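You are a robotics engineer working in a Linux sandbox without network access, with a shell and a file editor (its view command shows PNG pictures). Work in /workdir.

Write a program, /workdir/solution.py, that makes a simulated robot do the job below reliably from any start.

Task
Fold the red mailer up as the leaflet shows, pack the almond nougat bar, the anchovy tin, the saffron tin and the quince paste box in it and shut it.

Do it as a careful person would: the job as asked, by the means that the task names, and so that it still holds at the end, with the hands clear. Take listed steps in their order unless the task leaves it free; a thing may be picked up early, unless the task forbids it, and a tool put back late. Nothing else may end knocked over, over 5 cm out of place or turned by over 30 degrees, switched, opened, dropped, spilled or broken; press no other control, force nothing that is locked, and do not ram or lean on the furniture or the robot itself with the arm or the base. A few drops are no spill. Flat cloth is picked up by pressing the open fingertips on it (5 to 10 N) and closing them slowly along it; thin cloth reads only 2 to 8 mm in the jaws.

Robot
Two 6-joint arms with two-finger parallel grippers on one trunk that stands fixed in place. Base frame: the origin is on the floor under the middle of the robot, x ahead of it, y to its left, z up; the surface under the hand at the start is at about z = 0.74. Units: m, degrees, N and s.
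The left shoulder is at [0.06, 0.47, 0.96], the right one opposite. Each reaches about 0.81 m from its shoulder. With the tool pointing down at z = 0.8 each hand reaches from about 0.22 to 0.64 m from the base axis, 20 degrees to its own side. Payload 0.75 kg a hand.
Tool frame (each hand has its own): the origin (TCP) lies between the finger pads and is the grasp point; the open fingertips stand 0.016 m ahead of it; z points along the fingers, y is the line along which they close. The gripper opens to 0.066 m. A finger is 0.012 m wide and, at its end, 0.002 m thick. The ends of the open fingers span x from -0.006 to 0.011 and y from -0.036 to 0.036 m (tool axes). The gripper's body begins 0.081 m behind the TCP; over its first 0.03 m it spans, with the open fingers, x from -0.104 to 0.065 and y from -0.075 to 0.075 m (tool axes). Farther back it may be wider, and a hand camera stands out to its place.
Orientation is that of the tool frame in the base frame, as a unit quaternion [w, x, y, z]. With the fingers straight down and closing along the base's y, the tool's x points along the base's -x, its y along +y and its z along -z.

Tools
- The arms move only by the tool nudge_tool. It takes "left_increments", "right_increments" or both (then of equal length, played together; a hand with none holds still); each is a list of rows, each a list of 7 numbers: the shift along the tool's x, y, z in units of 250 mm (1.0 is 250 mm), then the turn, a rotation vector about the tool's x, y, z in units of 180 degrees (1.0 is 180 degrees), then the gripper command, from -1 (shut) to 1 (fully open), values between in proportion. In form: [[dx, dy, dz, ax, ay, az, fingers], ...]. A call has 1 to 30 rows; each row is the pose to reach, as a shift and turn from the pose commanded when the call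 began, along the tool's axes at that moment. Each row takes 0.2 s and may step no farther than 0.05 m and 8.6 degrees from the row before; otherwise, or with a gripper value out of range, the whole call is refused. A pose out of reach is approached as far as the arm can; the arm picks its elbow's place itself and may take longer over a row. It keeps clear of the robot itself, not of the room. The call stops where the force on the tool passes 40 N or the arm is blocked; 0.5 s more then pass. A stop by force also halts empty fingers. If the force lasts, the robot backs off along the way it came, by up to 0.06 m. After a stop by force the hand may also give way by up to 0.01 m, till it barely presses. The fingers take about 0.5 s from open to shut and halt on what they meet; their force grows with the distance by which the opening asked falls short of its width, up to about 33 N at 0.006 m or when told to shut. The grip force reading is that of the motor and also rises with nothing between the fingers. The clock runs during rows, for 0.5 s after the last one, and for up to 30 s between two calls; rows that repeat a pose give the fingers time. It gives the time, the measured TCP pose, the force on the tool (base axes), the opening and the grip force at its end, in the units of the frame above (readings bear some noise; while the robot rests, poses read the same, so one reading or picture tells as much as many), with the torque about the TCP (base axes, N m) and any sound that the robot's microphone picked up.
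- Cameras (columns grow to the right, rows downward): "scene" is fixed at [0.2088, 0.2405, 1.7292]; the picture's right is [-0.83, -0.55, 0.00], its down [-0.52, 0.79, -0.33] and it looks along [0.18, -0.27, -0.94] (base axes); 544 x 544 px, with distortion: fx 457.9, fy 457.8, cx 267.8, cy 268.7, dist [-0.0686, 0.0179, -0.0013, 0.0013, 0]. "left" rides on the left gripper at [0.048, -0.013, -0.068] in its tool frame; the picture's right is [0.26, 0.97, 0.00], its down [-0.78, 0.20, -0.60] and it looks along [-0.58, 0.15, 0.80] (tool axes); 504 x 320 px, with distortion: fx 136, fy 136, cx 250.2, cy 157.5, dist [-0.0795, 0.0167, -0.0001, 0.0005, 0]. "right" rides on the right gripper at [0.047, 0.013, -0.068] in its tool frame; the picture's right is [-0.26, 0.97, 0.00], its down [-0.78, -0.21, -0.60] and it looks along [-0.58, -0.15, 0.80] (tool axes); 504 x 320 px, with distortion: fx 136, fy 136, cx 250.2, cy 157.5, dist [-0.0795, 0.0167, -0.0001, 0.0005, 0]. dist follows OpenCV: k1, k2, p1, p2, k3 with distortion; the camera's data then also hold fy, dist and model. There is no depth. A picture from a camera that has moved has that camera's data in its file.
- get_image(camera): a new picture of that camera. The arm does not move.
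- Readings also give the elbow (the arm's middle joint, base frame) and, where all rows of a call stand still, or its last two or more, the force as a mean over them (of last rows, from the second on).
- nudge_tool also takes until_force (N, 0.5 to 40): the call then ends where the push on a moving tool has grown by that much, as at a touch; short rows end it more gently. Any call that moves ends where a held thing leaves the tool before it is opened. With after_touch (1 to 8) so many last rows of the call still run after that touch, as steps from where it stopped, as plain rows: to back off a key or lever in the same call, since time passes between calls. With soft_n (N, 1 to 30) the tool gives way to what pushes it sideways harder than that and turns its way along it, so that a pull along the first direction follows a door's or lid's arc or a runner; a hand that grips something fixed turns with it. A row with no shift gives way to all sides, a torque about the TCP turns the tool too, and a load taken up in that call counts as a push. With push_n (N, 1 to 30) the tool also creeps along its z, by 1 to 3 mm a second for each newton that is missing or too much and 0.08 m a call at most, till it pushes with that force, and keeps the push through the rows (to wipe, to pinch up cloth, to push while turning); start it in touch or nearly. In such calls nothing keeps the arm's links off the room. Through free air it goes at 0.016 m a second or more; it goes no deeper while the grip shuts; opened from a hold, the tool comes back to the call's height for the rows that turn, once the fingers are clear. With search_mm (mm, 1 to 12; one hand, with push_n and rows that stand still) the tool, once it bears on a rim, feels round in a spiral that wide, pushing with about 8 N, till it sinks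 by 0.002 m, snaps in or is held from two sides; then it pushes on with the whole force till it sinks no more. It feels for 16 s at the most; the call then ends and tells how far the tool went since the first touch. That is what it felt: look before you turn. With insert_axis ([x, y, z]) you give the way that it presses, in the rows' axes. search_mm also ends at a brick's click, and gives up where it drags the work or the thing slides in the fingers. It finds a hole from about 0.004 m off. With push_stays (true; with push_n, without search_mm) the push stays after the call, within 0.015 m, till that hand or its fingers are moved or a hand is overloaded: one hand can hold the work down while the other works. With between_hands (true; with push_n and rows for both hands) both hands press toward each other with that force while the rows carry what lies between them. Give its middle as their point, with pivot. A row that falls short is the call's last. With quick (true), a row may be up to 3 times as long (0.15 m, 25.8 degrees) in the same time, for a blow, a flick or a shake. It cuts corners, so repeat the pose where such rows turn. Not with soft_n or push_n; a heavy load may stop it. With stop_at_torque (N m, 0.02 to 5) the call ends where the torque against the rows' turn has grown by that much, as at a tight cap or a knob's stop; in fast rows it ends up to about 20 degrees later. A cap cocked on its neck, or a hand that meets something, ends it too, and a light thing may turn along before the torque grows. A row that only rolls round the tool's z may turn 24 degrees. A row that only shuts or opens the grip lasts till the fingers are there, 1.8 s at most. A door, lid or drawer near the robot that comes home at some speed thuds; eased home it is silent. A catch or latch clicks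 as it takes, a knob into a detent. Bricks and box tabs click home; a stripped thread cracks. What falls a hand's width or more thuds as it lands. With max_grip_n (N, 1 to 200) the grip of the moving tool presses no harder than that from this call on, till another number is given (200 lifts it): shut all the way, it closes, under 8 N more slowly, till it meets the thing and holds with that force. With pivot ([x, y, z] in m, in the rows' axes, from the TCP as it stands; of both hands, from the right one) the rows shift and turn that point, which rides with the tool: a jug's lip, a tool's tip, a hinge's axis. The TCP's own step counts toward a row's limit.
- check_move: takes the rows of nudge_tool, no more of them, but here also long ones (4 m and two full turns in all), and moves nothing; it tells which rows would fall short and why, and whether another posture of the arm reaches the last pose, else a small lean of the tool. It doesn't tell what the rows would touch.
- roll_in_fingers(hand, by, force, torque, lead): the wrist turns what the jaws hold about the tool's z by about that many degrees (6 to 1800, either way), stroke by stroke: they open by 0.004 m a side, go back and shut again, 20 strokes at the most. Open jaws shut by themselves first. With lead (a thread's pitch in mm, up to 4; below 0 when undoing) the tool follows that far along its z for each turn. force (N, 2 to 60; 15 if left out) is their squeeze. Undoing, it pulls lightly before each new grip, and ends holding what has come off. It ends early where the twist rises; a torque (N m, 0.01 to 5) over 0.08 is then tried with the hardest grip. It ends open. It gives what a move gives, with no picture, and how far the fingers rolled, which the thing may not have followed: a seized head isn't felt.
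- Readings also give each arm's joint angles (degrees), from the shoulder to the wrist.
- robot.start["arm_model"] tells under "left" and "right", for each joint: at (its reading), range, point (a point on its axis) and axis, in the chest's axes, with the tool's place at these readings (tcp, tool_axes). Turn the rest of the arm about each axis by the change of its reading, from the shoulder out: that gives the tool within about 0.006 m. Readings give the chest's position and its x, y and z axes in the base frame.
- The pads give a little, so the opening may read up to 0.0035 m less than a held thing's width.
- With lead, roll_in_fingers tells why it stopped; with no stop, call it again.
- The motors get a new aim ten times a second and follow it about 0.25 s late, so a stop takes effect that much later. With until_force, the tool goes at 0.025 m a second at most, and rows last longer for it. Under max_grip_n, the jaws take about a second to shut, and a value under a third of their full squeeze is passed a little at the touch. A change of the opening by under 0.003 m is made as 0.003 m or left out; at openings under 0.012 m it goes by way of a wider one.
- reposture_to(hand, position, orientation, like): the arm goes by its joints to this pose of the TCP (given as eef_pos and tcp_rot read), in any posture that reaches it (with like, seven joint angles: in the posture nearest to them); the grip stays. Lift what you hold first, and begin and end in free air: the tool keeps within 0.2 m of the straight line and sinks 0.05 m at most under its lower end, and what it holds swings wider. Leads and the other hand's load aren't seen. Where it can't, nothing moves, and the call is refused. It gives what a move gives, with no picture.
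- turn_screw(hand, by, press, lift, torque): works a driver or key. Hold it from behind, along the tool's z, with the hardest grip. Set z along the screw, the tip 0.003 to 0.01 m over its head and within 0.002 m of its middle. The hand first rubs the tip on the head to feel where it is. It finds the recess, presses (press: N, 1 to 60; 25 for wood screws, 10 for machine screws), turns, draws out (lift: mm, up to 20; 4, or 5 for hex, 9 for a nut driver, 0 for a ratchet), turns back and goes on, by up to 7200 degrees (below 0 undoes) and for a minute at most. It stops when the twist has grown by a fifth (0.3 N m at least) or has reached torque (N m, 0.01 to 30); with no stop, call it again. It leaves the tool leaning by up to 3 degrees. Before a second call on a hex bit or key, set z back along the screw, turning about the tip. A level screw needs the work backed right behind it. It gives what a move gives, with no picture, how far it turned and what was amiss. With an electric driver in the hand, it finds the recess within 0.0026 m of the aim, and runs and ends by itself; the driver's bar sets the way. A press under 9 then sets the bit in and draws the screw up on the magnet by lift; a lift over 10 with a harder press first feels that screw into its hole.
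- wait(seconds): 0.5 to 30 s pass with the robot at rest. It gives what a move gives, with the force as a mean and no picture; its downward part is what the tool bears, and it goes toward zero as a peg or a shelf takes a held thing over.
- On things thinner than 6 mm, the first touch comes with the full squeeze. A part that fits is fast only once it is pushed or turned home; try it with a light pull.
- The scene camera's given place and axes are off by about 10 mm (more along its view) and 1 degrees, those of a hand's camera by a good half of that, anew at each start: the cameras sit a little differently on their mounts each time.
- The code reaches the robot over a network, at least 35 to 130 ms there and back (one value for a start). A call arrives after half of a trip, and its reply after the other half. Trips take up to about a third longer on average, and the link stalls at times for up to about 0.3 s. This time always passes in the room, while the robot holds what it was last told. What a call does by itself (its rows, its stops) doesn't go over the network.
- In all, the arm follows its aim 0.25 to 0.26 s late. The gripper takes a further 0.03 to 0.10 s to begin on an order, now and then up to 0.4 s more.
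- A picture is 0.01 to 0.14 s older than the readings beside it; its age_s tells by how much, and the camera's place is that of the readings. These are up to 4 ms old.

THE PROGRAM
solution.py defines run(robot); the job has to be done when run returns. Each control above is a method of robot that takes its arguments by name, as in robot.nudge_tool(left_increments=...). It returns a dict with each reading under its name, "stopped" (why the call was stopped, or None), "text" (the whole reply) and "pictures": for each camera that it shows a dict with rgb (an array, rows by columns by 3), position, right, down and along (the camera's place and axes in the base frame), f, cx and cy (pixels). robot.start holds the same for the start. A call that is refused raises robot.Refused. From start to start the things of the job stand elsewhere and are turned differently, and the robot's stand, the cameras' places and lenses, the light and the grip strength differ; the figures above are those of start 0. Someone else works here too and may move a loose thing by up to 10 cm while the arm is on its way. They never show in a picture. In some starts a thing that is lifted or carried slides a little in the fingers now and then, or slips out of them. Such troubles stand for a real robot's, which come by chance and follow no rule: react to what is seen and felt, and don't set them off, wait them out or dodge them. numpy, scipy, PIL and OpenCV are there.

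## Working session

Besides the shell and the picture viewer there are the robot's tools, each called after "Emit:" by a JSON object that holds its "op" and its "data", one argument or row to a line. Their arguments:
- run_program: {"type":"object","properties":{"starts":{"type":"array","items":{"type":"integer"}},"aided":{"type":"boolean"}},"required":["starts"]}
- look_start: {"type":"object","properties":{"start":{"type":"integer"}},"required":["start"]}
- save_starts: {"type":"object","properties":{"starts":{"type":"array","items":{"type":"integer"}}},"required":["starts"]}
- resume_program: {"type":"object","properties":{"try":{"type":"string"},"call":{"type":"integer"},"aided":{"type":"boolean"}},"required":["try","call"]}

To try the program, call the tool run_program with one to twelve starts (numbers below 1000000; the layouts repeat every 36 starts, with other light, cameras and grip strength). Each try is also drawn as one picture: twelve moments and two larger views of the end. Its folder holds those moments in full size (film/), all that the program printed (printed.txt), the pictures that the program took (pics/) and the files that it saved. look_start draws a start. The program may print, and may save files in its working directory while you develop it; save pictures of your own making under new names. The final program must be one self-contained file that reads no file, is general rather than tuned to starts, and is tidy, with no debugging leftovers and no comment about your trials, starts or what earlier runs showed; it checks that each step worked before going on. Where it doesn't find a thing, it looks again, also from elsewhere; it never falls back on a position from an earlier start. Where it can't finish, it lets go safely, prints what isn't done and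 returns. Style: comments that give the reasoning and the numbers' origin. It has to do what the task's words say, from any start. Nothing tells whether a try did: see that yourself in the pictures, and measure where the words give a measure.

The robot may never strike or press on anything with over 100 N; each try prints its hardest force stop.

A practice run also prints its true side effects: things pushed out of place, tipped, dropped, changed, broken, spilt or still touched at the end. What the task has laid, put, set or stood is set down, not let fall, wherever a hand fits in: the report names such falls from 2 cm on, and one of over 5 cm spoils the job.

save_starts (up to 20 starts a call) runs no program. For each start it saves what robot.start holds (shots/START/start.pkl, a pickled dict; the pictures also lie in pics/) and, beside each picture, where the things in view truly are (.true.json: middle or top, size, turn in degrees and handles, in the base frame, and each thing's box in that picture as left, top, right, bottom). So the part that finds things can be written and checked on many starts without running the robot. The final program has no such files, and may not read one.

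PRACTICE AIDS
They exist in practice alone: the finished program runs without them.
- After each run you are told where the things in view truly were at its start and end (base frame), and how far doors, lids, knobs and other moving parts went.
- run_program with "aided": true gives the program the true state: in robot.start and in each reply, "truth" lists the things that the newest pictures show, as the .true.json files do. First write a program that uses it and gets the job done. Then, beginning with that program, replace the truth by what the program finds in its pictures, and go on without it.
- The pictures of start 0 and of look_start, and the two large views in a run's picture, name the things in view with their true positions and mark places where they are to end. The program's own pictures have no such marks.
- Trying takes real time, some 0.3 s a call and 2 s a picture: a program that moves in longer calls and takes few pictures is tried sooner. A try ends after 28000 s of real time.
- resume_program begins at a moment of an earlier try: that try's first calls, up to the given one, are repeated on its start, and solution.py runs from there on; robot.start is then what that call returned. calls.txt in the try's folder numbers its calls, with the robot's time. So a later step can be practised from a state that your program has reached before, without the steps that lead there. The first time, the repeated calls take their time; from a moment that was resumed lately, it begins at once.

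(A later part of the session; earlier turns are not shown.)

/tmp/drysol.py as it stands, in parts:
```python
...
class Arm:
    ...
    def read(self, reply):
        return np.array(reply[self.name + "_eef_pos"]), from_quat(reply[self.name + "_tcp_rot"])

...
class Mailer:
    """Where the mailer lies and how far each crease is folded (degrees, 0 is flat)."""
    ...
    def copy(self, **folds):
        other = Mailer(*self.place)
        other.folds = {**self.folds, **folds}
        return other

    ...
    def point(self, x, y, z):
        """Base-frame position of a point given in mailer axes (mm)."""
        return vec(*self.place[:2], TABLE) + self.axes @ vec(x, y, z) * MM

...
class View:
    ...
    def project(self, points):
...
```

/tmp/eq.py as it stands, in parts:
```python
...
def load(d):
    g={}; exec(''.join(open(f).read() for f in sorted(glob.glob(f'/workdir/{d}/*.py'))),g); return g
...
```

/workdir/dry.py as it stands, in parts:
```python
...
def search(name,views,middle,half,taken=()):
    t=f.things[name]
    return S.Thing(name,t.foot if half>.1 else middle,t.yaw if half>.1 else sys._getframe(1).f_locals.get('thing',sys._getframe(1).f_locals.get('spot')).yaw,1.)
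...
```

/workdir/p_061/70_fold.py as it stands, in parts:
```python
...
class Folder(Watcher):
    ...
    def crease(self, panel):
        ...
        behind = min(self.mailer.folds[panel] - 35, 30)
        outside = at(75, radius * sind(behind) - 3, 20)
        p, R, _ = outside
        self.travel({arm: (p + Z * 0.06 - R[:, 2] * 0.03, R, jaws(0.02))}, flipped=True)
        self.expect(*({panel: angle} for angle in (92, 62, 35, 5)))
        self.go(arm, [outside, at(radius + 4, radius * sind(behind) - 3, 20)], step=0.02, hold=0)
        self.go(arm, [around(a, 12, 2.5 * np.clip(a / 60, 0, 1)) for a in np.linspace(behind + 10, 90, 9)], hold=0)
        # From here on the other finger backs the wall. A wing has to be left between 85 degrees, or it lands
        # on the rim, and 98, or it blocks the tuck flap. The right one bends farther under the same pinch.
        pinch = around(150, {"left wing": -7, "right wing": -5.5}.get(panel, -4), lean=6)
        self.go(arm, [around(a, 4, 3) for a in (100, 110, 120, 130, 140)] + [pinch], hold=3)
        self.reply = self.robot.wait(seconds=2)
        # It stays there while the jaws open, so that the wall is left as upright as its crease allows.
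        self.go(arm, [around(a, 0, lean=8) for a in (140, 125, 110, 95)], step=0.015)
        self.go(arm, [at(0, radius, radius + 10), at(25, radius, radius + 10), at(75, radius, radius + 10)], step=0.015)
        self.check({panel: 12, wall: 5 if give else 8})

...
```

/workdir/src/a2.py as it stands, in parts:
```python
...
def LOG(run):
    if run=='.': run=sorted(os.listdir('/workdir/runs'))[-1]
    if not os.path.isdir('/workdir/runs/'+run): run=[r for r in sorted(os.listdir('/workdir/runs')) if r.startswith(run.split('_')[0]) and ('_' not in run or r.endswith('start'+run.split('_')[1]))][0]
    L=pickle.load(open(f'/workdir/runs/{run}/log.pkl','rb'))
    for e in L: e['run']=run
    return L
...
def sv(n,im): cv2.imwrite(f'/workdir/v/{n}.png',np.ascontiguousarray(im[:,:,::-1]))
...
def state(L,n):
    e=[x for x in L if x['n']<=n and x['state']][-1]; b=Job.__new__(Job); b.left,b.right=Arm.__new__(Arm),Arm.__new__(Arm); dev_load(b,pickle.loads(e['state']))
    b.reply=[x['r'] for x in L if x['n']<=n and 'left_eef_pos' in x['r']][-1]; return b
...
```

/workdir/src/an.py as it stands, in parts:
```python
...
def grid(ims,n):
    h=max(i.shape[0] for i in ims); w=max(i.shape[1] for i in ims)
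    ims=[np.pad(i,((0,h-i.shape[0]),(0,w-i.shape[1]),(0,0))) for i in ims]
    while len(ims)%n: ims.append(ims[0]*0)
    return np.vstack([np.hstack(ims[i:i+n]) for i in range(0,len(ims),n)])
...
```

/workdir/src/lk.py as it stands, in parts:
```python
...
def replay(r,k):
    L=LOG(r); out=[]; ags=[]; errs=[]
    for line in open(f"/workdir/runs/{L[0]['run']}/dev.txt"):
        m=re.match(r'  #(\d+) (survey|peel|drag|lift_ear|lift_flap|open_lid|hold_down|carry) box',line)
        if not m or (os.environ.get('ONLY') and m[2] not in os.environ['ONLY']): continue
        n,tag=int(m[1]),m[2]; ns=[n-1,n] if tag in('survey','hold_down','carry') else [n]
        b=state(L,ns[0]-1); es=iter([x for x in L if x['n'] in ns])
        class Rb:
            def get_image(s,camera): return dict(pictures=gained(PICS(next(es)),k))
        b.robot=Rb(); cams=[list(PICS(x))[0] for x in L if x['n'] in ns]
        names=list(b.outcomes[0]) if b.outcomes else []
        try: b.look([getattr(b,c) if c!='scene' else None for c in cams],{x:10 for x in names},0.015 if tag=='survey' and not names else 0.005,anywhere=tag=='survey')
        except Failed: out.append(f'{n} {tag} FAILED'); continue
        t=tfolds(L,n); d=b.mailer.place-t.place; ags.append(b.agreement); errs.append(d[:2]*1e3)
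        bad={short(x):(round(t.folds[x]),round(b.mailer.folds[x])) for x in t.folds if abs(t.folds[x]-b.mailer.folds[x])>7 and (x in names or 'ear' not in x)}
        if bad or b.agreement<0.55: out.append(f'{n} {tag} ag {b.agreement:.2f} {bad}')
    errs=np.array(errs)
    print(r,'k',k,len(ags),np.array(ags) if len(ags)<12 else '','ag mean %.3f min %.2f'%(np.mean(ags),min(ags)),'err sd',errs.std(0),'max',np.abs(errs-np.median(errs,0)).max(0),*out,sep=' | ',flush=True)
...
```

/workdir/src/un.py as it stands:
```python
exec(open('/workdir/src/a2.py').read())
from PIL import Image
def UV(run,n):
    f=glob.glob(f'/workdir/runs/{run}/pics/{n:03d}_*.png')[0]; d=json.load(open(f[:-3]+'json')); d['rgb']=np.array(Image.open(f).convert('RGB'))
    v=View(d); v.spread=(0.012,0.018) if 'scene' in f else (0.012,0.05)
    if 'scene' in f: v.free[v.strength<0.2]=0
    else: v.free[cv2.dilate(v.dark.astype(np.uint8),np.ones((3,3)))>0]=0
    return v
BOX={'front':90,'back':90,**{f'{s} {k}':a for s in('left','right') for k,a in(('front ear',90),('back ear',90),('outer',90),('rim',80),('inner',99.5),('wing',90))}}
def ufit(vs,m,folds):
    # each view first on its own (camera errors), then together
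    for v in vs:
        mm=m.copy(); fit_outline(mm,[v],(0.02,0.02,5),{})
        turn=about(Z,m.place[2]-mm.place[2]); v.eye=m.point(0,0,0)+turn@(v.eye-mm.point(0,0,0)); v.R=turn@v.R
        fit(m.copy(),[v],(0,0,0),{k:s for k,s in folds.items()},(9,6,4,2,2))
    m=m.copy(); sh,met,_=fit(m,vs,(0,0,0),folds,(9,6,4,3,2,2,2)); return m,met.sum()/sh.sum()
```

View /workdir/v/a.png

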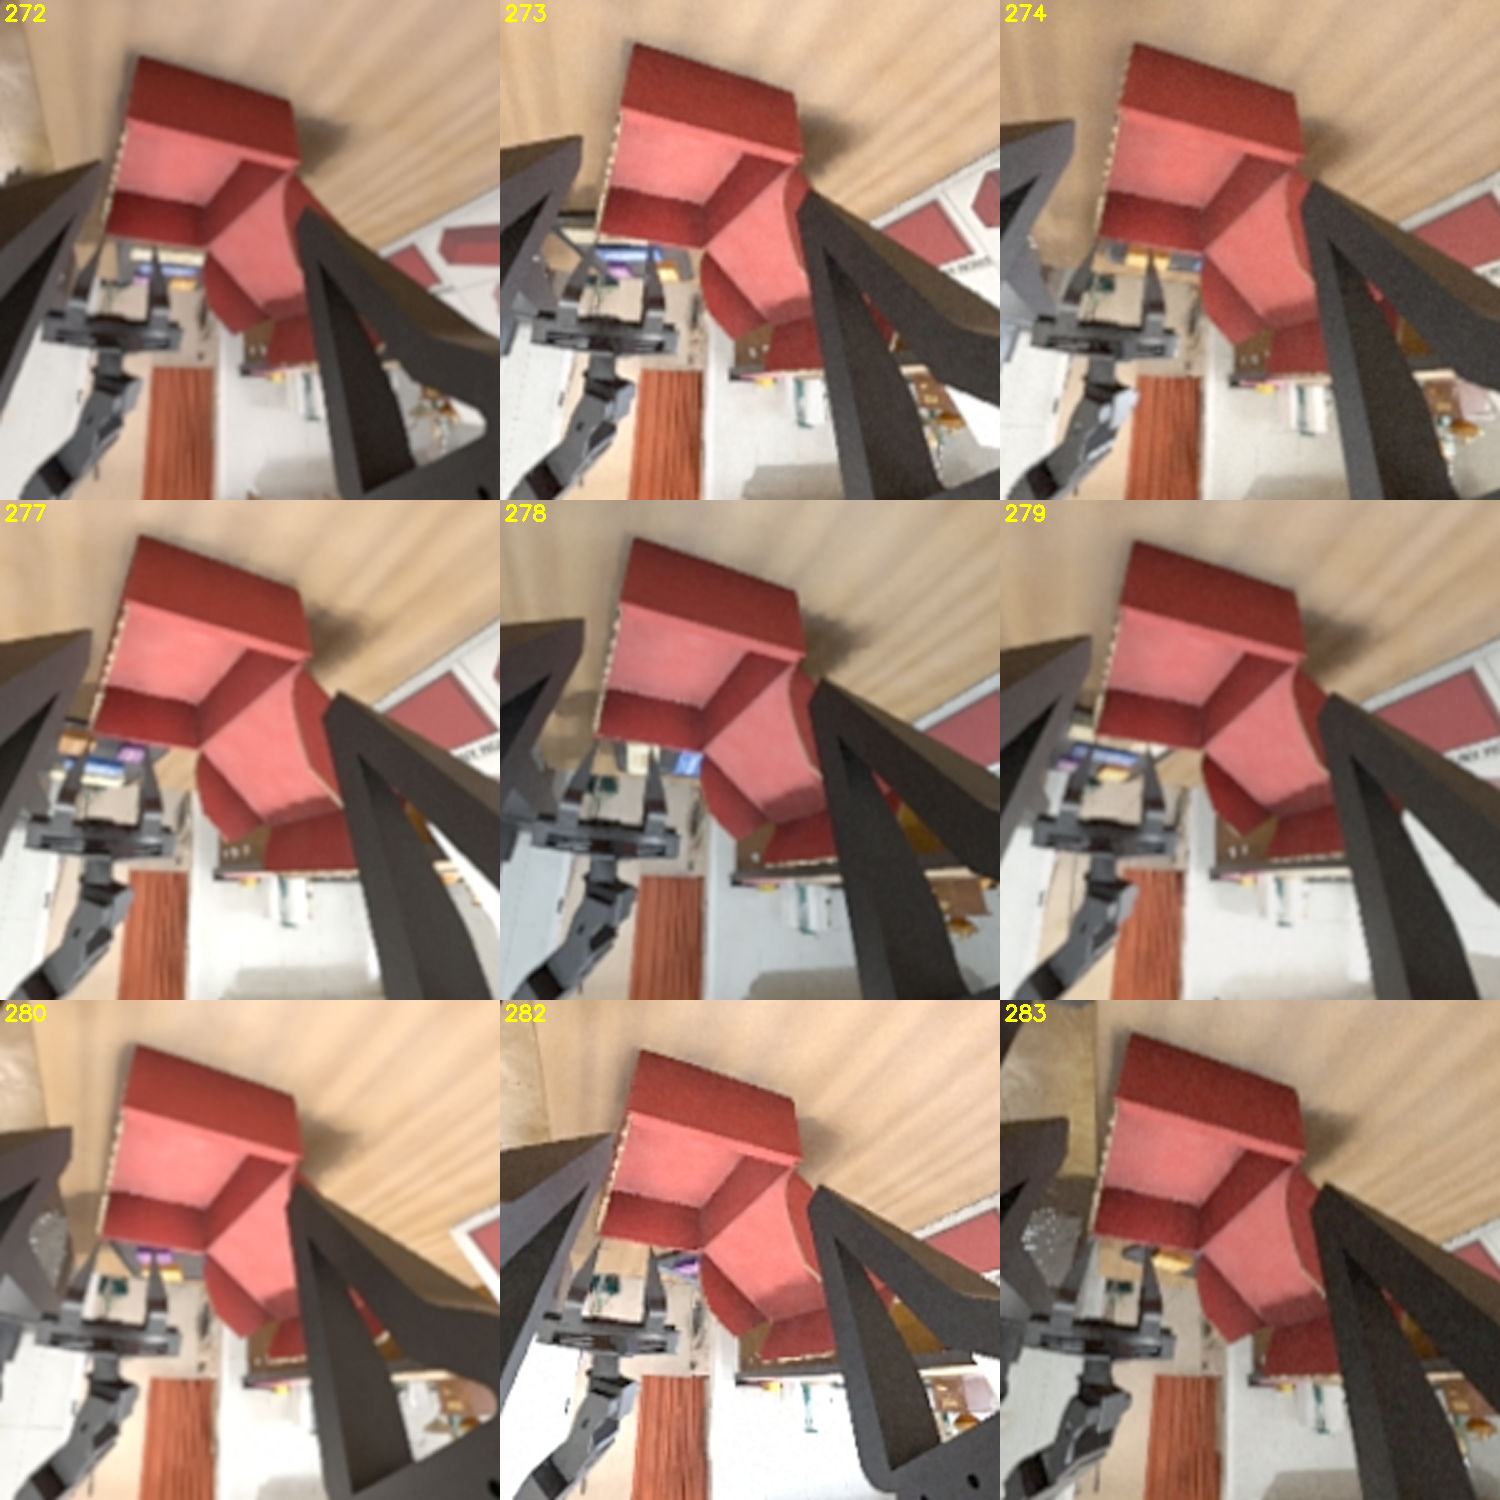

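```bash
cd /workdir && export OMP_NUM_THREADS=1 && cat > /tmp/t.py <<'E'
exec(open('/workdir/src/a2.py').read())
import re
for d in sorted(glob.glob('/workdir/runs/05[1-69]_start*')):
    if not os.path.exists(d+'/log.pkl'): continue
    L=pickle.load(open(d+'/log.pkl','rb')); txt=open(d+'/dev.txt').read()
    ev=[(int(a),b) for a,b in re.findall(r'>(\d+) crease (\w+) wing',txt)]
    if not ev: continue
    out=[]
    for n,side in ev:
        # first state after the crease's survey
        es=[e for e in L if e['n']>n+8 and e['state']]
        pic=[e for e in L if e['n']>n+7 and (e.get('at') is not None)]
        if len(pic)<2: continue
        k=pic[1]['n']; T=[e for e in L if e['n']==k][0]['T']; tr=T.get(f'red mailer {side} lid wing',{}).get('now',np.nan)
        try:
            e=[x for x in L if x['n']>=k and x['state']][0]; st=pickle.loads(e['state']); b=state(L,e['n']); est=b.mailer.folds[side+' wing']
        except Exception as x: est=np.nan
        out.append(f"{side[0]} {tr:.0f}/{est:.0f} lid {T.get('red mailer lid',{}).get('now',np.nan):.0f}")
    m=re.search(r'#(\d+) carry',txt); tk=''
    if m:
        T=[e for e in L if e['n']==int(m[1])][0]['T']; tk=' '.join(f"{k} {T.get('red mailer '+v,{}).get('now',np.nan):.0f}" for k,v in(('lid','lid'),('tuck','tuck flap'),('LW','left lid wing'),('RW','right lid wing')))
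    print(d.split('/')[-1].replace('_start','_'),' | '.join(out),' ==> ',tk)
E
python3 /tmp/t.py 2>&1 | cut -c1-150
```

```text
(no output)
```

```bash
cd /workdir && export OMP_NUM_THREADS=1 && grep -n "wing\|crease" runs/059_start236/dev.txt runs/054_start146/dev.txt | head; sed -i "s/r'>(\\\\d+) crease (\\\\w+) wing'/r'#(\\\\d+) fold_in (\\\\w+) wing'/" /tmp/t.py; python3 - <<'E'
s=open('/tmp/t.py').read()
s=s.replace("""        pic=[e for e in L if e['n']>n+7 and (e.get('at') is not None)]
        if len(pic)<2: continue
        k=pic[1]['n'];""","""        nx=[int(a) for a in re.findall(r'(?m)^#(\\d+) ',txt) if int(a)>n]
        if not nx: continue
        k=nx[0];""")
open('/tmp/t.py','w').write(s)
E
python3 /tmp/t.py 2>&1 | cut -c1-150
```

```text
runs/059_start236/dev.txt:57:#269 fold_in right wing t=662
runs/059_start236/dev.txt:59:#281 fold_in left wing t=688
runs/054_start146/dev.txt:55:#271 fold_in right wing t=634
runs/054_start146/dev.txt:58:#285 fold_in left wing t=661
053_108 r 88/90 lid 1 | l 92/94 lid -0  ==>  lid -50 tuck 81 LW 92 RW 88
053_110 r 85/86 lid 1 | l 94/96 lid -1  ==>  lid -52 tuck 80 LW 94 RW 85
053_114 r 91/93 lid -1 | l 91/93 lid -1  ==>  lid -48 tuck 81 LW 91 RW 91
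053_115 r 91/91 lid 0 | l 89/91 lid -0  ==>  lid -50 tuck 81 LW 89 RW 91
053_121 r 91/91 lid -1 | l 83/92 lid 1  ==>  lid -51 tuck 81 LW 83 RW 91
053_133 r 87/89 lid 0 | l 90/93 lid -0  ==>  lid -52 tuck 81 LW 89 RW 87
053_135 r 91/90 lid -0 | l 90/91 lid -1  ==>  lid -50 tuck 81 LW 90 RW 91
054_144 r 100/101 lid -1 | l 95/99 lid -1  ==>  lid -45 tuck 69 LW 95 RW 100
054_146 r 97/100 lid -1 | l 93/97 lid -1  ==>  lid -51 tuck 82 LW 93 RW 97
054_151 r 93/94 lid -0 | l 94/95 lid -0  ==>  lid -51 tuck 80 LW 93 RW 93
054_154 r 98/100 lid -1 | l 94/108 lid -1  ==>  lid -50 tuck 81 LW 94 RW 97
054_156 r 97/87 lid -0 | r 99/95 lid 0 | l 95/90 lid 0  ==>  lid -44 tuck 69 LW 95 RW 99
054_157 r 100/102 lid -1 | l 93/28 lid -0 | l 99/102 lid -0  ==>  lid -45 tuck 69 LW 99 RW 99
054_159 r 95/94 lid -1 | l 90/91 lid 1  ==>  lid -52 tuck 81 LW 90 RW 95
054_162 r 100/101 lid -1 | l 94/98 lid -1  ==>  lid -44 tuck 69 LW 94 RW 99
054_169 r 98/98 lid -1 | l 89/94 lid -1  ==>  lid -49 tuck 80 LW 89 RW 97
054_171 r 98/97 lid -1 | l 92/91 lid -1  ==>  lid -51 tuck 81 LW 91 RW 97
054_173 r 7/11 lid 2 | r 88/92 lid 0 | l 90/94 lid 1  ==>  lid -50 tuck 80 LW 90 RW 88
054_175 r 94/93 lid -1 | l 91/91 lid 1  ==>  lid -51 tuck 81 LW 91 RW 93
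055_183 r 94/96 lid 0 | l 92/95 lid -0  ==>  lid -52 tuck 80 LW 92 RW 94
055_184 r 100/100 lid -1 | l 96/103 lid -1  ==>  lid -44 tuck 69 LW 96 RW 100
055_185 r 96/95 lid -0 | l 89/91 lid -1  ==>  lid -50 tuck 80 LW 89 RW 96
055_186 r 94/94 lid -0 | l 94/95 lid -1  ==>  lid -52 tuck 81 LW 94 RW 93
055_188 r 96/95 lid -0 | l 96/97 lid -1  ==>  lid -50 tuck 80 LW 96 RW 95
055_194 r 100/100 lid -1 | l 95/96 lid -1  ==>  lid -45 tuck 69 LW 95 RW 100
055_196 r 98/101 lid -1 | l 90/97 lid -1  ==>  lid -52 tuck 80 LW 90 RW 97
055_201 r 98/98 lid -1 | l 94/97 lid -1  ==>  lid -51 tuck 81 LW 94 RW 97
055_204 r 97/98 lid 0 | l 93/95 lid -1  ==>  lid -50 tuck 81 LW 93 RW 97
055_210 r 96/94 lid -0 | l 92/94 lid -0  ==>  lid -49 tuck 81 LW 92 RW 96
055_212 r 94/92 lid 0 | l 92/92 lid -1  ==>  lid -51 tuck 81 LW 92 RW 94
055_215 r 95/92 lid 0 | l 92/94 lid -0  ==>  lid -52 tuck 81 LW 92 RW 94
056_217 r 100/100 lid -0 | l 92/95 lid -1  ==>  lid -46 tuck 69 LW 92 RW 100
056_225 r 97/100 lid -1 | l 100/103 lid -1  ==>  lid -45 tuck 69 LW 100 RW 97
056_227 r 92/93 lid -0 | l 94/96 lid -0  ==>  lid -51 tuck 80 LW 94 RW 92
056_233 r 97/99 lid -0 | l 91/94 lid -1  ==>  lid -50 tuck 80 LW 91 RW 97
056_235 r 95/99 lid -1 | l 95/95 lid -0  ==>  lid -51 tuck 81 LW 95 RW 95
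056_238 r 94/100 lid -0 | l 93/95 lid -1  ==>  lid -52 tuck 81 LW 93 RW 93
056_239 r 95/92 lid -0 | l 92/93 lid -1  ==>  lid -52 tuck 80 LW 92 RW 95
056_242 r 95/97 lid 0 | l 93/95 lid 0  ==>  lid -51 tuck 80 LW 93 RW 95
056_244 r 98/99 lid -1 | l 93/96 lid -1  ==>  lid -50 tuck 81 LW 93 RW 97
056_247 r 97/96 lid -1 | l 87/92 lid 0  ==>  lid -50 tuck 81 LW 87 RW 96
056_249 r 97/99 lid -0 | l 92/94 lid -0  ==>  lid -52 tuck 80 LW 92 RW 97
059_1002 r 97/97 lid -0 | l 94/96 lid -0  ==>  lid -50 tuck 80 LW 94 RW 97
059_1003 r 96/98 lid -1 | l 93/95 lid -0  ==>  
059_1011 r 96/97 lid -1 | l 92/96 lid -1  ==>  lid -49 tuck 81 LW 92 RW 96
059_1017 r 93/94 lid -0 | l 92/92 lid -1  ==>  lid -49 tuck 81 LW 92 RW 93
059_1021 r 93/90 lid 0 | l 89/90 lid -0  ==>  lid -51 tuck 81 LW 89 RW 93
059_1023 r 96/96 lid -1 | l 90/92 lid 0  ==>  lid -51 tuck 80 LW 90 RW 96
059_1026 r 93/95 lid 1 | l 90/92 lid 0  ==>  lid -49 tuck 80 LW 90 RW 93
059_1028 r 97/99 lid -1 | l 93/96 lid -1  ==>  lid -50 tuck 81 LW 93 RW 96
059_1029 r 100/100 lid -1 | l 94/95 lid -1  ==>  lid -45 tuck 69 LW 94 RW 99
059_235 r 98/100 lid -1 | l 91/93 lid 0  ==>  lid -49 tuck 81 LW 91 RW 97
059_236 r 96/99 lid 0 | l 89/93 lid -0  ==>  lid -50 tuck 80 LW 89 RW 96
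059_249 r 96/97 lid -1 | l 89/92 lid -0  ==>  lid -51 tuck 81 LW 89 RW 95
```

```bash
cd /workdir && export OMP_NUM_THREADS=1 && cat > /tmp/t.py <<'E'
exec(open('/workdir/src/un.py').read()); ims=[]
for s,n,y in((272,364,.055),(273,401,.055),(277,372,.055),(272,376,.055),(273,413,.055),(277,386,.055),(274,360,.09),(278,353,.06),(283,361,.16),(279,390,.06),(280,360,.055),(282,354,.055)):
    best=None
    for t0 in(70,92):
        vs=[UV(f'061_start{s}',n),UV(f'061_start{s}',n+1)]
        m,ag=ufit(vs,Mailer(.348,y,-5).copy(**{**BOX,'left wing':t0}),{'lid':4,'tuck':3,'left wing':12,'right wing':8})
        if best is None or ag>best[0]: best=ag,m,vs
    ag,m,vs=best; print(s,n,round(ag,2),{k:round(m.folds[k]) for k in('lid','tuck','left wing','right wing')})
    v=vs[1]; c=v.project(m.point(40,40,90)); im=cv2.resize(cv2.getRectSubPix(v.rgb,(130,130),tuple(map(float,c))),(400,400),interpolation=cv2.INTER_CUBIC)
    im=(255*(im/255.)**.7).astype(np.uint8); cv2.putText(im,f'{s} {n}',(4,20),0,.7,(255,255,0),2); ims.append(im)
sv('a',grid(ims,3))
E
python3 /tmp/t.py; cat src/dev.py | head -70
```

```text
272 364 0.83 {'lid': -1, 'tuck': 2, 'left wing': 97, 'right wing': 89}
273 401 0.84 {'lid': -1, 'tuck': 2, 'left wing': 84, 'right wing': 91}
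277 372 0.83 {'lid': 0, 'tuck': 4, 'left wing': 87, 'right wing': 92}
272 376 0.8 {'lid': 1, 'tuck': 2, 'left wing': 101, 'right wing': 91}
273 413 0.89 {'lid': -1, 'tuck': 3, 'left wing': 101, 'right wing': 91}
277 386 0.83 {'lid': 0, 'tuck': 3, 'left wing': 104, 'right wing': 92}
274 360 0.8 {'lid': 0, 'tuck': 3, 'left wing': 101, 'right wing': 92}
278 353 0.74 {'lid': 1, 'tuck': 4, 'left wing': 75, 'right wing': 96}
283 361 0.76 {'lid': 0, 'tuck': 2, 'left wing': 106, 'right wing': 87}
279 390 0.89 {'lid': -1, 'tuck': 2, 'left wing': 93, 'right wing': 95}
280 360 0.77 {'lid': 0, 'tuck': 0, 'left wing': 93, 'right wing': 93}
282 354 0.79 {'lid': 0, 'tuck': 1, 'left wing': 97, 'right wing': 96}
import pickle, time, os, sys, traceback
np.set_printoptions(precision=4, suppress=True, linewidth=160)
DEVOUT=[None]
def say(*a):
    if DEVOUT[0] is None: DEVOUT[0]=open('dev.txt','w')
    print(*a,file=DEVOUT[0],flush=True)
class Spy:
    """logs every call; keeps the newest truth"""
    def __init__(s,robot):
        s.r=robot; s.start=robot.start; s.Refused=robot.Refused; s.log=[]; s.T={}; s.n=0; s.owner=None; s.seen={}; s.f=open('pics.bin','wb'); s.t=0
        s.note(robot.start,'start',{})
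    def note(s,r,kind,kw):
        for t in r.get('truth') or []: s.T[t['name']]=t; s.seen[t['name']]=s.n
        s.t=r.get('time',s.t); at=None
        if r.get('pictures') and kind in('start','get_image'):
            at=s.f.tell(); pickle.dump({c:{**p,'rgb':cv2.imencode('.png',p['rgb'])[1]} for c,p in r['pictures'].items()},s.f); s.f.flush()
        s.log.append(dict(n=s.n,kind=kind,kw={k:v for k,v in kw.items() if 'incr' not in k},r={k:v for k,v in r.items() if k not in('pictures','truth')},T=dict(s.T),at=at,state=None))
    def snap(s,key='state'):
        if s.owner is not None:
            try: s.log[-1][key]=pickle.dumps(s.owner.dev_state())
            except Exception as e: say('snap',e)
    def __getattr__(s,k):
        f=getattr(s.r,k)
        def g(**kw):
            (k=='get_image') and s.snap(); r=f(**kw); s.n+=1; s.note(r,k,kw)
            if r.get('stopped'): say('  STOP',s.n,r['stopped'][:90])
            elif 'out of reach' in r.get('text',''): say('  REACH',s.n,[(a,b) for a,b in r.items() if 'reach' in a])
            odd={a:b for a,b in r.items() if not a.startswith(('left','right','chest')) and a not in('stopped','text','time','truth','pictures') and a not in s.start and not a.startswith('stop')}
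            if odd and k!='get_image': say('  NOTE',s.n,str(odd)[:120])
            return r
        return g
```

View /workdir/v/a.png

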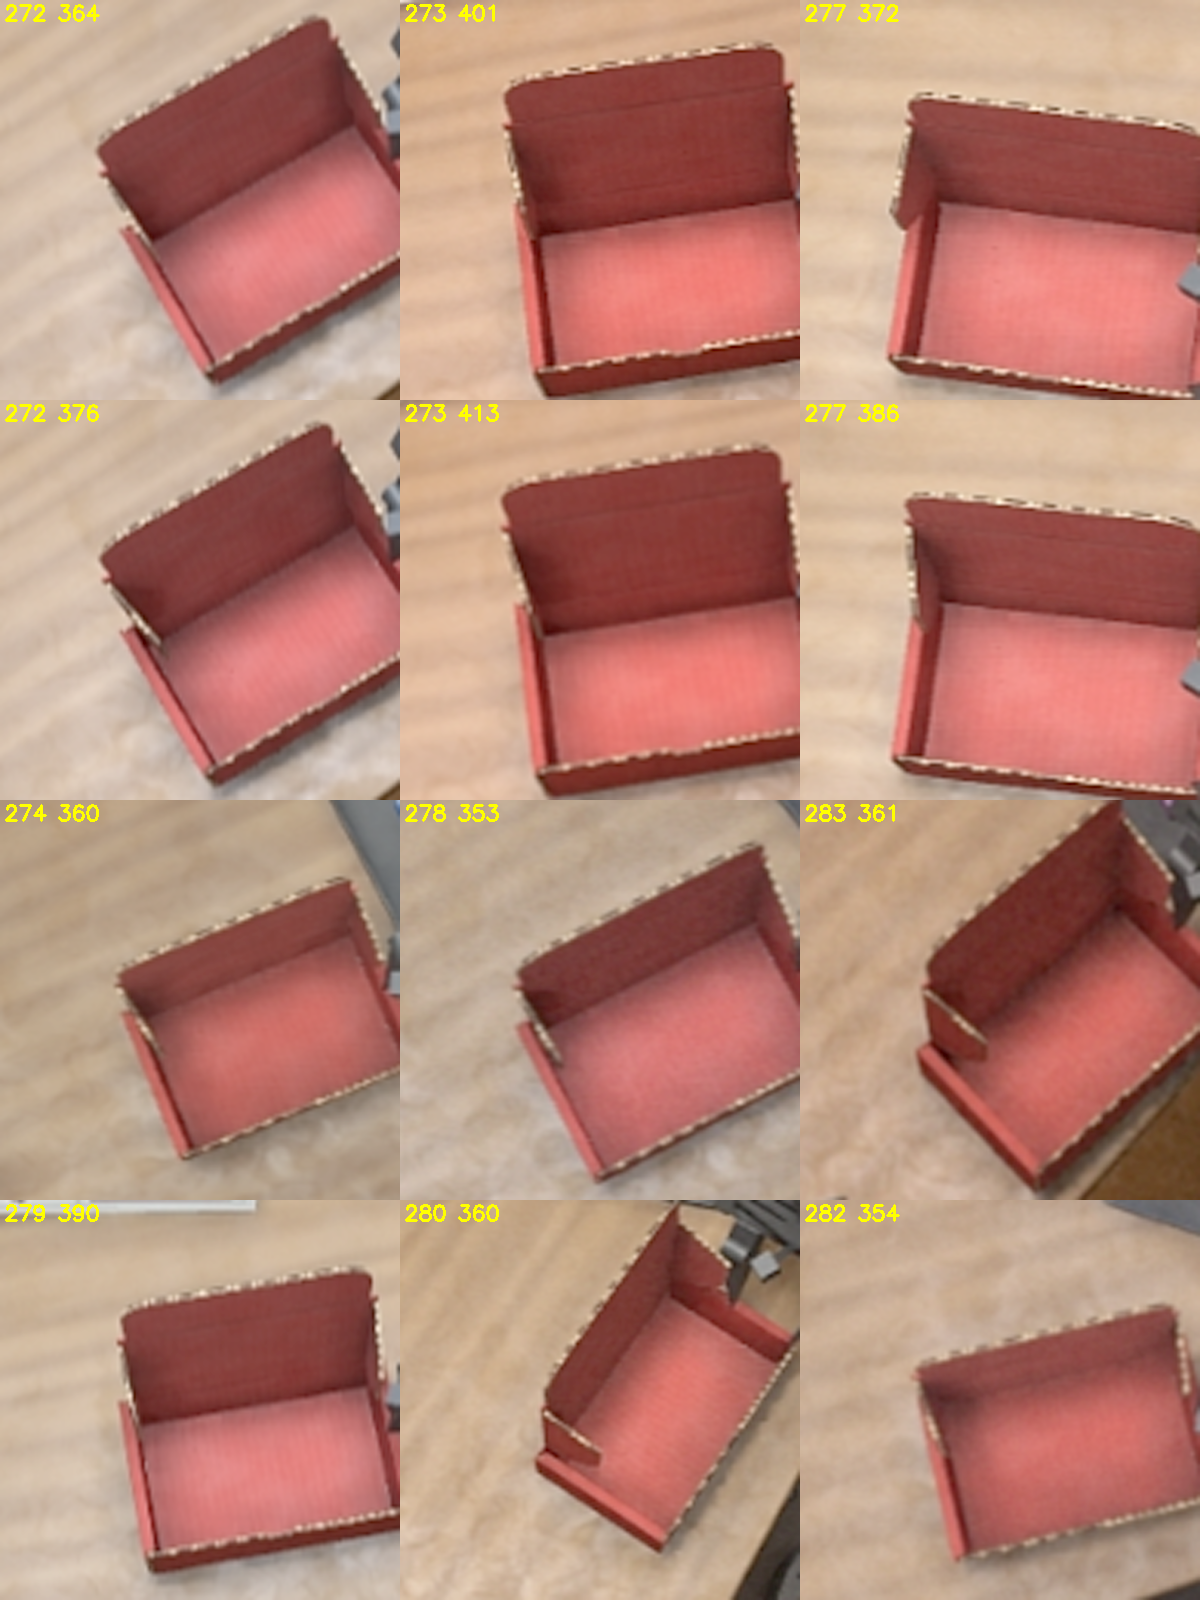

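```bash
cd /workdir && export OMP_NUM_THREADS=1 && cat > src/lid2d.py <<'E'
import numpy as np
R=np.radians
def pose(lid,tuck,tilt,w,fx=0,fz=0,off=0,a=30,G=200,hold=0,wc=None):
    """front tip on the flap -> TCP-ish (middle of tips), incl. feed-forward; wc: commanded opening"""
    t,p=R(lid),R(lid+tuck); c=np.array([59-114.6*np.sin(t),58+114.6*np.cos(t)])
    tip=c+a*np.array([-np.sin(p),np.cos(p)])+(1.3+off)*np.array([np.cos(p),np.sin(p)])
    mid=tip+w/2*np.array([np.cos(R(tilt)),np.sin(R(tilt))])
    return [mid[0]+fx*4,mid[1]+fz*1.2,tilt,w if wc is None else wc,G,hold]
def old(lid,tuck,push=1,off=0,hold=0):
    return pose(lid,tuck,np.interp(lid,(10,42,75),(0,-8,25)),44,push*np.interp(lid,(-45,0,40,70),(-1.5,-.5,1.5,2.5)),push*np.interp(lid,(-45,0),(-2,-4.5)),off,hold=hold)
def OLD(lid,tuck):
    on=lambda s,h=0:[old(*x,hold=h) for x in s if x[0]>lid+10]; h=int(lid<5)
    return [old(lid,tuck,0,12,h),old(lid+2,tuck+6,hold=h),old(lid+10,max(95,tuck+8),hold=h)]+on([(-15,100),(0,102),(12,102)],h)+on([(28,102),(42,106),(50,109),(58,111)])+[old(a,112) for a in(63,68,73)]
def sim(path,rest,lid0,blocked,N=300,mu=(0.8,1.3),mut=(0.35,0.7),Wt=(2,4),kk=(250,450),seed=0,lidyield=34,trace=False,perr=2.5):
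    g=np.random.default_rng(seed); U=lambda r:g.uniform(*r,N); Nn=lambda s:g.normal(0,s,N)
    mu,mut,W,k=U(mu),U(mut),U(Wt),U(kk); ex,ez,et=Nn(perr),Nn(perr*.7),Nn(1.5); cx=U((3,5)); cz=U((.8,1.6)); Ffx,Ffz=U((.4,1.2)),U((1,3))
    th=R(lid0+Nn(2)); r1=th.copy(); y1=np.full(N,R(lidyield)); ta=R(rest+Nn(1.5)); r2=ta.copy(); y2=np.full(N,R(48 if blocked else 57)); tb=R(U((114,121))) if blocked else np.full(N,R(165))
    P=np.array(path,float); seg=np.maximum(np.hypot(*np.diff(P[:,:2],axis=0).T)+abs(np.diff(P[:,3]))*.7+abs(np.diff(P[:,2]))*.3,3); S=np.r_[0,np.cumsum(seg)]
    n=int(S[-1]*32); s=np.linspace(0,S[-1],n); C=np.stack([np.interp(s,S,P[:,i]) for i in range(6)],1); way=np.zeros(2)
    q=np.stack([0*th,th,th+ta,C[0,0]+ex,C[0,1]+ez,C[0,3]+0*th]); v=0*q; M=np.array([1,114.**2,35.**2,1,1,.5])[:,None]; dt=.15; kc=12
    ft=np.zeros((6,N)); fb=np.zeros(N); fh=np.zeros((2,N)); res=np.full(N,np.nan); out=dict(xb=0*th,tuck=0*th,w=0*th,a=0*th); tr=[]
    for i in range(n):
        xb,th,ph,hx,hz,w=q; F=np.zeros((6,N)); tl=R(C[i,2]+et); e=np.array([np.cos(tl),np.sin(tl)]); up=np.array([-e[1],e[0]])
        u=np.array([-np.sin(th),np.cos(th)]); vv=np.array([-np.sin(ph),np.cos(ph)]); H=np.array([xb+59,58+0*xb]); K=H+114.6*u
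        du=np.array([-u[1],u[0]]); dv=np.array([-vv[1],vv[0]]); om=R(C[i,2]-C[max(i-1,0),2])/dt; j=0
        for sd in(-1,1):
            T=np.array([hx,hz])+sd*(w/2+1)*e
            for kind in range(3):
                if kind==0: l1=np.clip(((T-H)*u).sum(0),0,114.6); l2=0*l1; A=H+l1*u; B=T; lf=0*l1
                elif kind==1: l2=np.clip(((T-K)*vv).sum(0),0,51); l1=114.6+0*l2; A=K+l2*vv; B=T; lf=0*l1
                else: lf=np.clip(((K-T)*up).sum(0),0,80); l1=114.6+0*lf; l2=0*lf; A=K; B=T+lf*up
                d=A-B; D=np.hypot(*d)+1e-9; nn=d/D; fn=kc*np.maximum(2.3-D,0); tt=np.array([-nn[1],nn[0]])
                if kind==1 and sd==-1: afront=l2
                if not fn.any(): ft[j]=0; j+=1; continue
                vA=np.array([v[0],0*xb])+l1*du*v[1]+l2*dv*v[2]; vB=v[3:5]+sd*e*v[5]/2+om*(sd*w/2*up-lf*e)
                ft[j]=np.clip(ft[j]-kc*((vA-vB)*tt).sum(0)*dt,-mu*fn,mu*fn); f=fn*nn+ft[j]*tt; j+=1
                F[0]+=f[0]; F[1]+=l1*(f*du).sum(0); F[2]+=l2*(f*dv).sum(0); F[3:5]-=f; F[5]-=sd*(f*e).sum(0)/2
        ta=ph-th
        for ang,r,y in((th,r1,y1),(ta,r2,y2)):
            x=np.maximum(abs(ang-r)-y,0); r+=np.sign(ang-r)*x*.62; y+=x*.38
        M2=k*(ta-r2)+np.maximum(ta-tb,0)*8000; F[1]+=-k*(th-r1)+M2; F[2]-=M2
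        lim=mut*np.maximum(W+F[4],0)+(30 if C[i,5]>.99 else 0); fb=np.clip(fb-kc*v[0]*dt,-lim,lim); F[0]+=fb
        way=np.clip(way+(C[i,:2]-C[max(i-1,0),:2])/.7,-1,1); fh=np.clip(fh-kc*v[3:5]*dt,-np.array([Ffx,Ffz]),np.array([Ffx,Ffz]))
        F[3]+=(C[i,0]+ex-hx)/cx+way[0]*Ffx+fh[0]; F[4]+=(C[i,1]+ez-hz)/cz+way[1]*Ffz+fh[1]
        F[5]+=np.clip(5.5*(C[i,3]-w),-min(C[i,4],33),33)
        v+=(F/M-.7*v)*dt; q+=v*dt; q[5]=q[5].clip(0,66)
        E=K+51*vv; new=np.isnan(res)&(E[1]<58.5); res[new]=(E[0]-xb+56.4)[new]
        for key,val in(('xb',xb),('tuck',np.degrees(ta)),('w',w),('a',afront)): out[key][new]=val[new]
        if trace and i%(n//14)==0: tr.append(f'   lid {np.degrees(np.median(th)):.0f} tuck {np.percentile(np.degrees(ta),[5,50,95]).round()} xb {np.percentile(xb,[5,50,95]).round()} a {np.percentile(afront,[5,50,95]).round()} w {np.percentile(w,[5,50,95]).round()}')
    ok=res>0; fin=np.degrees(q[1]); pc=lambda x:np.percentile(x,[5,50,95]).round().astype(int).tolist() if len(x) else None
    d=~np.isnan(res)
    if trace: print('\n'.join(tr))
    return f"in {ok.mean():.2f} never {1-d.mean():.2f} margin {pc(res[d])} tuck {pc(out['tuck'][d])} xb {pc(out['xb'][d])} a {pc(out['a'][d])} end lid {pc(fin)} tuck {pc(np.degrees(q[2]-q[1]))}"
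E
cat > /tmp/t.py <<'E'
exec(open('/workdir/src/lid2d.py').read())
import sys
kk=eval(sys.argv[1])
for rest,lid,bl,ly in((81,-50,0,34),(69,-45,1,34),(55,53,1,60)): print(kk,rest,sim(OLD(lid,rest),rest,lid,bl,N=150,kk=kk,lidyield=ly,trace=rest==69 and kk[0]>200),flush=True)
E
time (python3 /tmp/t.py "(250,450)" > /tmp/o1 & python3 /tmp/t.py "(130,230)" >/tmp/o2; wait); cat /tmp/o1 /tmp/o2
```

```text
(250, 450) 81 in 0.23 never 0.00 margin [-9, -3, 3] tuck [92, 99, 105] xb [0, 0, 2] a [22, 27, 31] end lid [70, 74, 78] tuck [92, 99, 104]
   lid -45 tuck [66. 69. 71.] xb [0. 0. 0.] a [23. 31. 38.] w [44. 44. 44.]
   lid -44 tuck [71. 75. 79.] xb [-0. -0. -0.] a [26. 32. 39.] w [44. 44. 44.]
   lid -41 tuck [84. 88. 92.] xb [-0. -0. -0.] a [25. 31. 38.] w [44. 44. 44.]
   lid -34 tuck [ 92.  97. 101.] xb [-0. -0. -0.] a [25. 31. 38.] w [44. 44. 44.]
   lid -24 tuck [ 93.  97. 102.] xb [-0. -0. -0.] a [25. 31. 37.] w [44. 44. 44.]
   lid -14 tuck [ 93.  98. 103.] xb [-0. -0. -0.] a [24. 30. 37.] w [44. 44. 44.]
   lid -4 tuck [ 95. 100. 104.] xb [-0. -0. -0.] a [24. 30. 37.] w [44. 44. 44.]
   lid 7 tuck [ 94.  99. 104.] xb [-0.  0.  0.] a [24. 30. 36.] w [44. 44. 44.]
   lid 18 tuck [ 93.  98. 102.] xb [0. 0. 0.] a [23. 29. 36.] w [44. 44. 44.]
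   lid 27 tuck [ 91.  96. 101.] xb [0. 0. 0.] a [23. 29. 36.] w [44. 44. 44.]
   lid 36 tuck [ 90.  96. 100.] xb [0. 0. 0.] a [23. 29. 35.] w [44. 44. 45.]
   lid 45 tuck [82. 91. 98.] xb [0. 0. 0.] a [22. 27. 30.] w [44. 45. 45.]
   lid 55 tuck [82. 91. 97.] xb [0. 0. 2.] a [22. 27. 30.] w [44. 45. 45.]
   lid 66 tuck [83. 90. 97.] xb [0. 0. 7.] a [22. 26. 30.] w [44. 45. 45.]
   lid 75 tuck [82. 90. 97.] xb [ 0.  1. 11.] a [22. 26. 30.] w [44. 45. 45.]
(250, 450) 69 in 0.00 never 0.00 margin [-16, -10, -4] tuck [83, 90, 97] xb [0, 0, 7] a [22, 26, 30] end lid [72, 75, 79] tuck [82, 90, 97]
(250, 450) 55 in 0.00 never 0.00 margin [-34, -31, -26] tuck [57, 61, 68] xb [6, 15, 26] a [23, 26, 28] end lid [78, 80, 82] tuck [61, 66, 70]
(130, 230) 81 in 0.74 never 0.00 margin [-5, 2, 8] tuck [96, 105, 111] xb [0, 0, 4] a [22, 26, 29] end lid [72, 76, 79] tuck [96, 104, 111]
(130, 230) 69 in 0.24 never 0.00 margin [-11, -3, 3] tuck [89, 98, 106] xb [0, 0, 7] a [22, 26, 29] end lid [73, 77, 80] tuck [87, 98, 105]
(130, 230) 55 in 0.00 never 0.00 margin [-32, -28, -20] tuck [60, 66, 78] xb [3, 10, 22] a [22, 25, 27] end lid [78, 81, 83] tuck [64, 70, 78]
real	0m6.590s
user	0m12.628s
sys	0m0.036s
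```

```bash
cd /workdir && export OMP_NUM_THREADS=1 && cat >> src/lid2d.py <<'E'
def NEW(lid,tuck,a=32,T0=105,W0=50,L1=34,c=38,wc=26,G=12,T1=116,w1=40,tmin=-8,f1=(0,0),fx1=1.0,fz0=4.5,span=8,end=70,Ft=3):
    h=int(lid<5)
    def st(l,t,push=1,off=0,hold=0):
        return pose(l,t,np.interp(l,(10,L1),(0,max(tmin,L1-c))) if l<=L1 else l-c,W0,push*np.interp(l,(-45,0,L1),(-1.5,-.5,fx1)),push*np.interp(l,(-45,0),(-2,-fz0)),off,a,200,hold)
    def pi(l,part=1):
        p=pose(l,T0+(T1-T0)*part,max(tmin,l-c),W0+(w1-W0)*part,0,0,0,a,G,0,W0+(wc-W0)*part)
        F=-Ft*np.array([np.cos(R(l)),np.sin(R(l))])+np.array(f1); F=F*part+(1-part)*np.array([fx1,-fz0])
        p[0]+=F[0]*4; p[1]+=F[1]*1.2; return p
    on=lambda s,h=0:[st(*x,hold=h) for x in s if x[0]>lid+10]
    first=[st(lid,tuck,0,12,h),st(lid+2,tuck+6,hold=h)]+([st(lid+10,max(95,tuck+8),hold=h)] if lid+10<L1 else [])+on([(-15,T0-2),(0,T0),(12,T0)],h)+on([(L1,T0)])
    l1=max(L1,lid+2)
    return first+[pi(l1+span*p,p) for p in(.33,.67,1)]+[pi(l) for l in np.linspace(l1+span,end,5)[1:]]
KW=dict(kk=(90,420),mu=(.7,1.3))
E
cat > /tmp/t.py <<'E'
exec(open('/workdir/src/lid2d.py').read())
import sys
for txt in sys.argv[1:]:
    kw=eval(f'dict({txt})'); print(txt)
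    for rest,lid,bl,ly in((81,-50,0,34),(69,-45,1,34)): print('  ',rest,sim((NEW(lid,rest,**kw) if txt!='' else OLD(lid,rest)),rest,lid,bl,N=200,lidyield=ly,**KW),flush=True)
E
time (python3 /tmp/t.py "" "G=12" "G=20" "G=20,a=36" "G=20,a=36,T0=112" "G=20,a=36,c=30" "G=20,a=36,c=44" > /tmp/o1 & python3 /tmp/t.py "G=20,a=36,L1=20,c=28" "G=20,a=36,L1=42" "G=20,a=36,f1=(2,-2)" "G=20,a=36,f1=(1,-4)" "G=20,a=40,T0=110,W0=56,w1=46,wc=34" "G=200,a=36,wc=34,w1=42" "G=20,a=36,T0=112,fx1=2.5,fz0=7,f1=(1,-1)" >/tmp/o2; wait); cat /tmp/o1 /tmp/o2
```

```text
   81 in 0.51 never 0.00 margin [-7, 0, 9] tuck [94, 102, 112] xb [0, 0, 4] a [22, 27, 30] end lid [71, 75, 80] tuck [94, 101, 110]
   69 in 0.12 never 0.00 margin [-14, -6, 4] tuck [85, 95, 106] xb [0, 0, 9] a [21, 26, 30] end lid [72, 76, 80] tuck [83, 94, 105]
G=12
   81 in 1.00 never 0.00 margin [10, 19, 29] tuck [113, 123, 135] xb [-4, 0, 0] a [22, 27, 32] end lid [66, 71, 75] tuck [113, 124, 135]
   69 in 0.98 never 0.00 margin [2, 12, 16] tuck [104, 115, 120] xb [0, 0, 0] a [21, 27, 32] end lid [67, 71, 75] tuck [104, 115, 120]
G=20
   81 in 0.99 never 0.01 margin [11, 21, 29] tuck [115, 126, 136] xb [-5, 0, 0] a [22, 26, 30] end lid [66, 71, 75] tuck [115, 126, 135]
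   69 in 1.00 never 0.00 margin [5, 13, 17] tuck [107, 117, 121] xb [0, 0, 0] a [21, 26, 30] end lid [67, 71, 75] tuck [108, 117, 121]
G=20,a=36
   81 in 0.99 never 0.01 margin [18, 27, 32] tuck [123, 132, 139] xb [-7, -1, 0] a [24, 29, 32] end lid [67, 71, 76] tuck [122, 132, 139]
   69 in 1.00 never 0.00 margin [12, 15, 18] tuck [115, 119, 122] xb [-1, 0, 0] a [24, 29, 34] end lid [67, 71, 75] tuck [115, 119, 122]
G=20,a=36,T0=112
   81 in 0.94 never 0.06 margin [21, 29, 34] tuck [126, 135, 141] xb [-11, -2, 0] a [25, 31, 34] end lid [66, 70, 75] tuck [124, 135, 141]
   69 in 0.99 never 0.01 margin [12, 15, 18] tuck [116, 119, 122] xb [-4, 0, 0] a [25, 31, 36] end lid [66, 70, 75] tuck [116, 119, 122]
G=20,a=36,c=30
   81 in 1.00 never 0.00 margin [11, 19, 26] tuck [114, 123, 131] xb [-2, 0, 0] a [24, 28, 31] end lid [69, 73, 76] tuck [115, 123, 132]
   69 in 1.00 never 0.00 margin [5, 13, 16] tuck [107, 116, 120] xb [0, 0, 0] a [23, 27, 31] end lid [69, 73, 76] tuck [107, 117, 120]
G=20,a=36,c=44
   81 in 0.91 never 0.09 margin [23, 29, 31] tuck [129, 135, 138] xb [-7, -1, 0] a [25, 29, 32] end lid [58, 70, 74] tuck [83, 134, 138]
   69 in 0.97 never 0.03 margin [4, 15, 18] tuck [106, 119, 122] xb [-1, 0, 4] a [25, 29, 45] end lid [64, 71, 75] tuck [105, 118, 122]
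G=20,a=36,L1=20,c=28
   81 in 1.00 never 0.00 margin [11, 19, 26] tuck [115, 123, 131] xb [-6, 0, 0] a [25, 28, 31] end lid [69, 72, 75] tuck [115, 123, 131]
   69 in 1.00 never 0.00 margin [6, 13, 16] tuck [109, 117, 120] xb [-1, 0, 0] a [24, 28, 31] end lid [69, 72, 76] tuck [109, 117, 120]
G=20,a=36,L1=42
   81 in 0.99 never 0.01 margin [18, 26, 32] tuck [122, 131, 138] xb [-4, 0, 0] a [24, 28, 32] end lid [67, 72, 76] tuck [121, 131, 138]
   69 in 1.00 never 0.00 margin [10, 15, 18] tuck [114, 118, 122] xb [0, 0, 0] a [23, 28, 32] end lid [68, 72, 76] tuck [114, 118, 122]
G=20,a=36,f1=(2,-2)
   81 in 0.98 never 0.02 margin [20, 28, 32] tuck [125, 133, 139] xb [0, 0, 0] a [25, 29, 32] end lid [68, 72, 76] tuck [123, 133, 139]
   69 in 0.99 never 0.01 margin [9, 15, 18] tuck [113, 119, 122] xb [0, 0, 4] a [25, 30, 43] end lid [66, 71, 75] tuck [111, 119, 122]
G=20,a=36,f1=(1,-4)
   81 in 0.99 never 0.01 margin [20, 27, 31] tuck [124, 133, 138] xb [0, 0, 0] a [25, 28, 31] end lid [70, 74, 78] tuck [122, 133, 138]
   69 in 0.99 never 0.01 margin [7, 15, 18] tuck [110, 118, 122] xb [0, 0, 4] a [24, 29, 45] end lid [67, 73, 77] tuck [109, 118, 122]
G=20,a=40,T0=110,W0=56,w1=46,wc=34
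   81 in 0.95 never 0.04 margin [15, 23, 30] tuck [119, 128, 136] xb [-8, -1, 0] a [29, 35, 39] end lid [65, 70, 76] tuck [118, 128, 136]
   69 in 0.98 never 0.02 margin [12, 15, 18] tuck [115, 119, 122] xb [-3, 0, 0] a [29, 35, 40] end lid [65, 70, 76] tuck [115, 119, 122]
G=200,a=36,wc=34,w1=42
   81 in 0.99 never 0.01 margin [7, 15, 23] tuck [110, 119, 128] xb [-3, 0, 0] a [26, 31, 34] end lid [67, 72, 75] tuck [110, 119, 127]
   69 in 0.97 never 0.01 margin [2, 11, 16] tuck [104, 115, 120] xb [0, 0, 0] a [26, 30, 34] end lid [67, 72, 76] tuck [104, 115, 120]
G=20,a=36,T0=112,fx1=2.5,fz0=7,f1=(1,-1)
   81 in 0.86 never 0.14 margin [23, 30, 35] tuck [128, 137, 142] xb [-9, -1, 0] a [26, 32, 35] end lid [64, 70, 75] tuck [127, 137, 143]
   69 in 0.99 never 0.01 margin [13, 16, 18] tuck [117, 120, 123] xb [-1, 0, 4] a [26, 33, 38] end lid [66, 71, 75] tuck [117, 120, 123]
real	0m40.324s
user	1m17.155s
sys	0m0.059s
```

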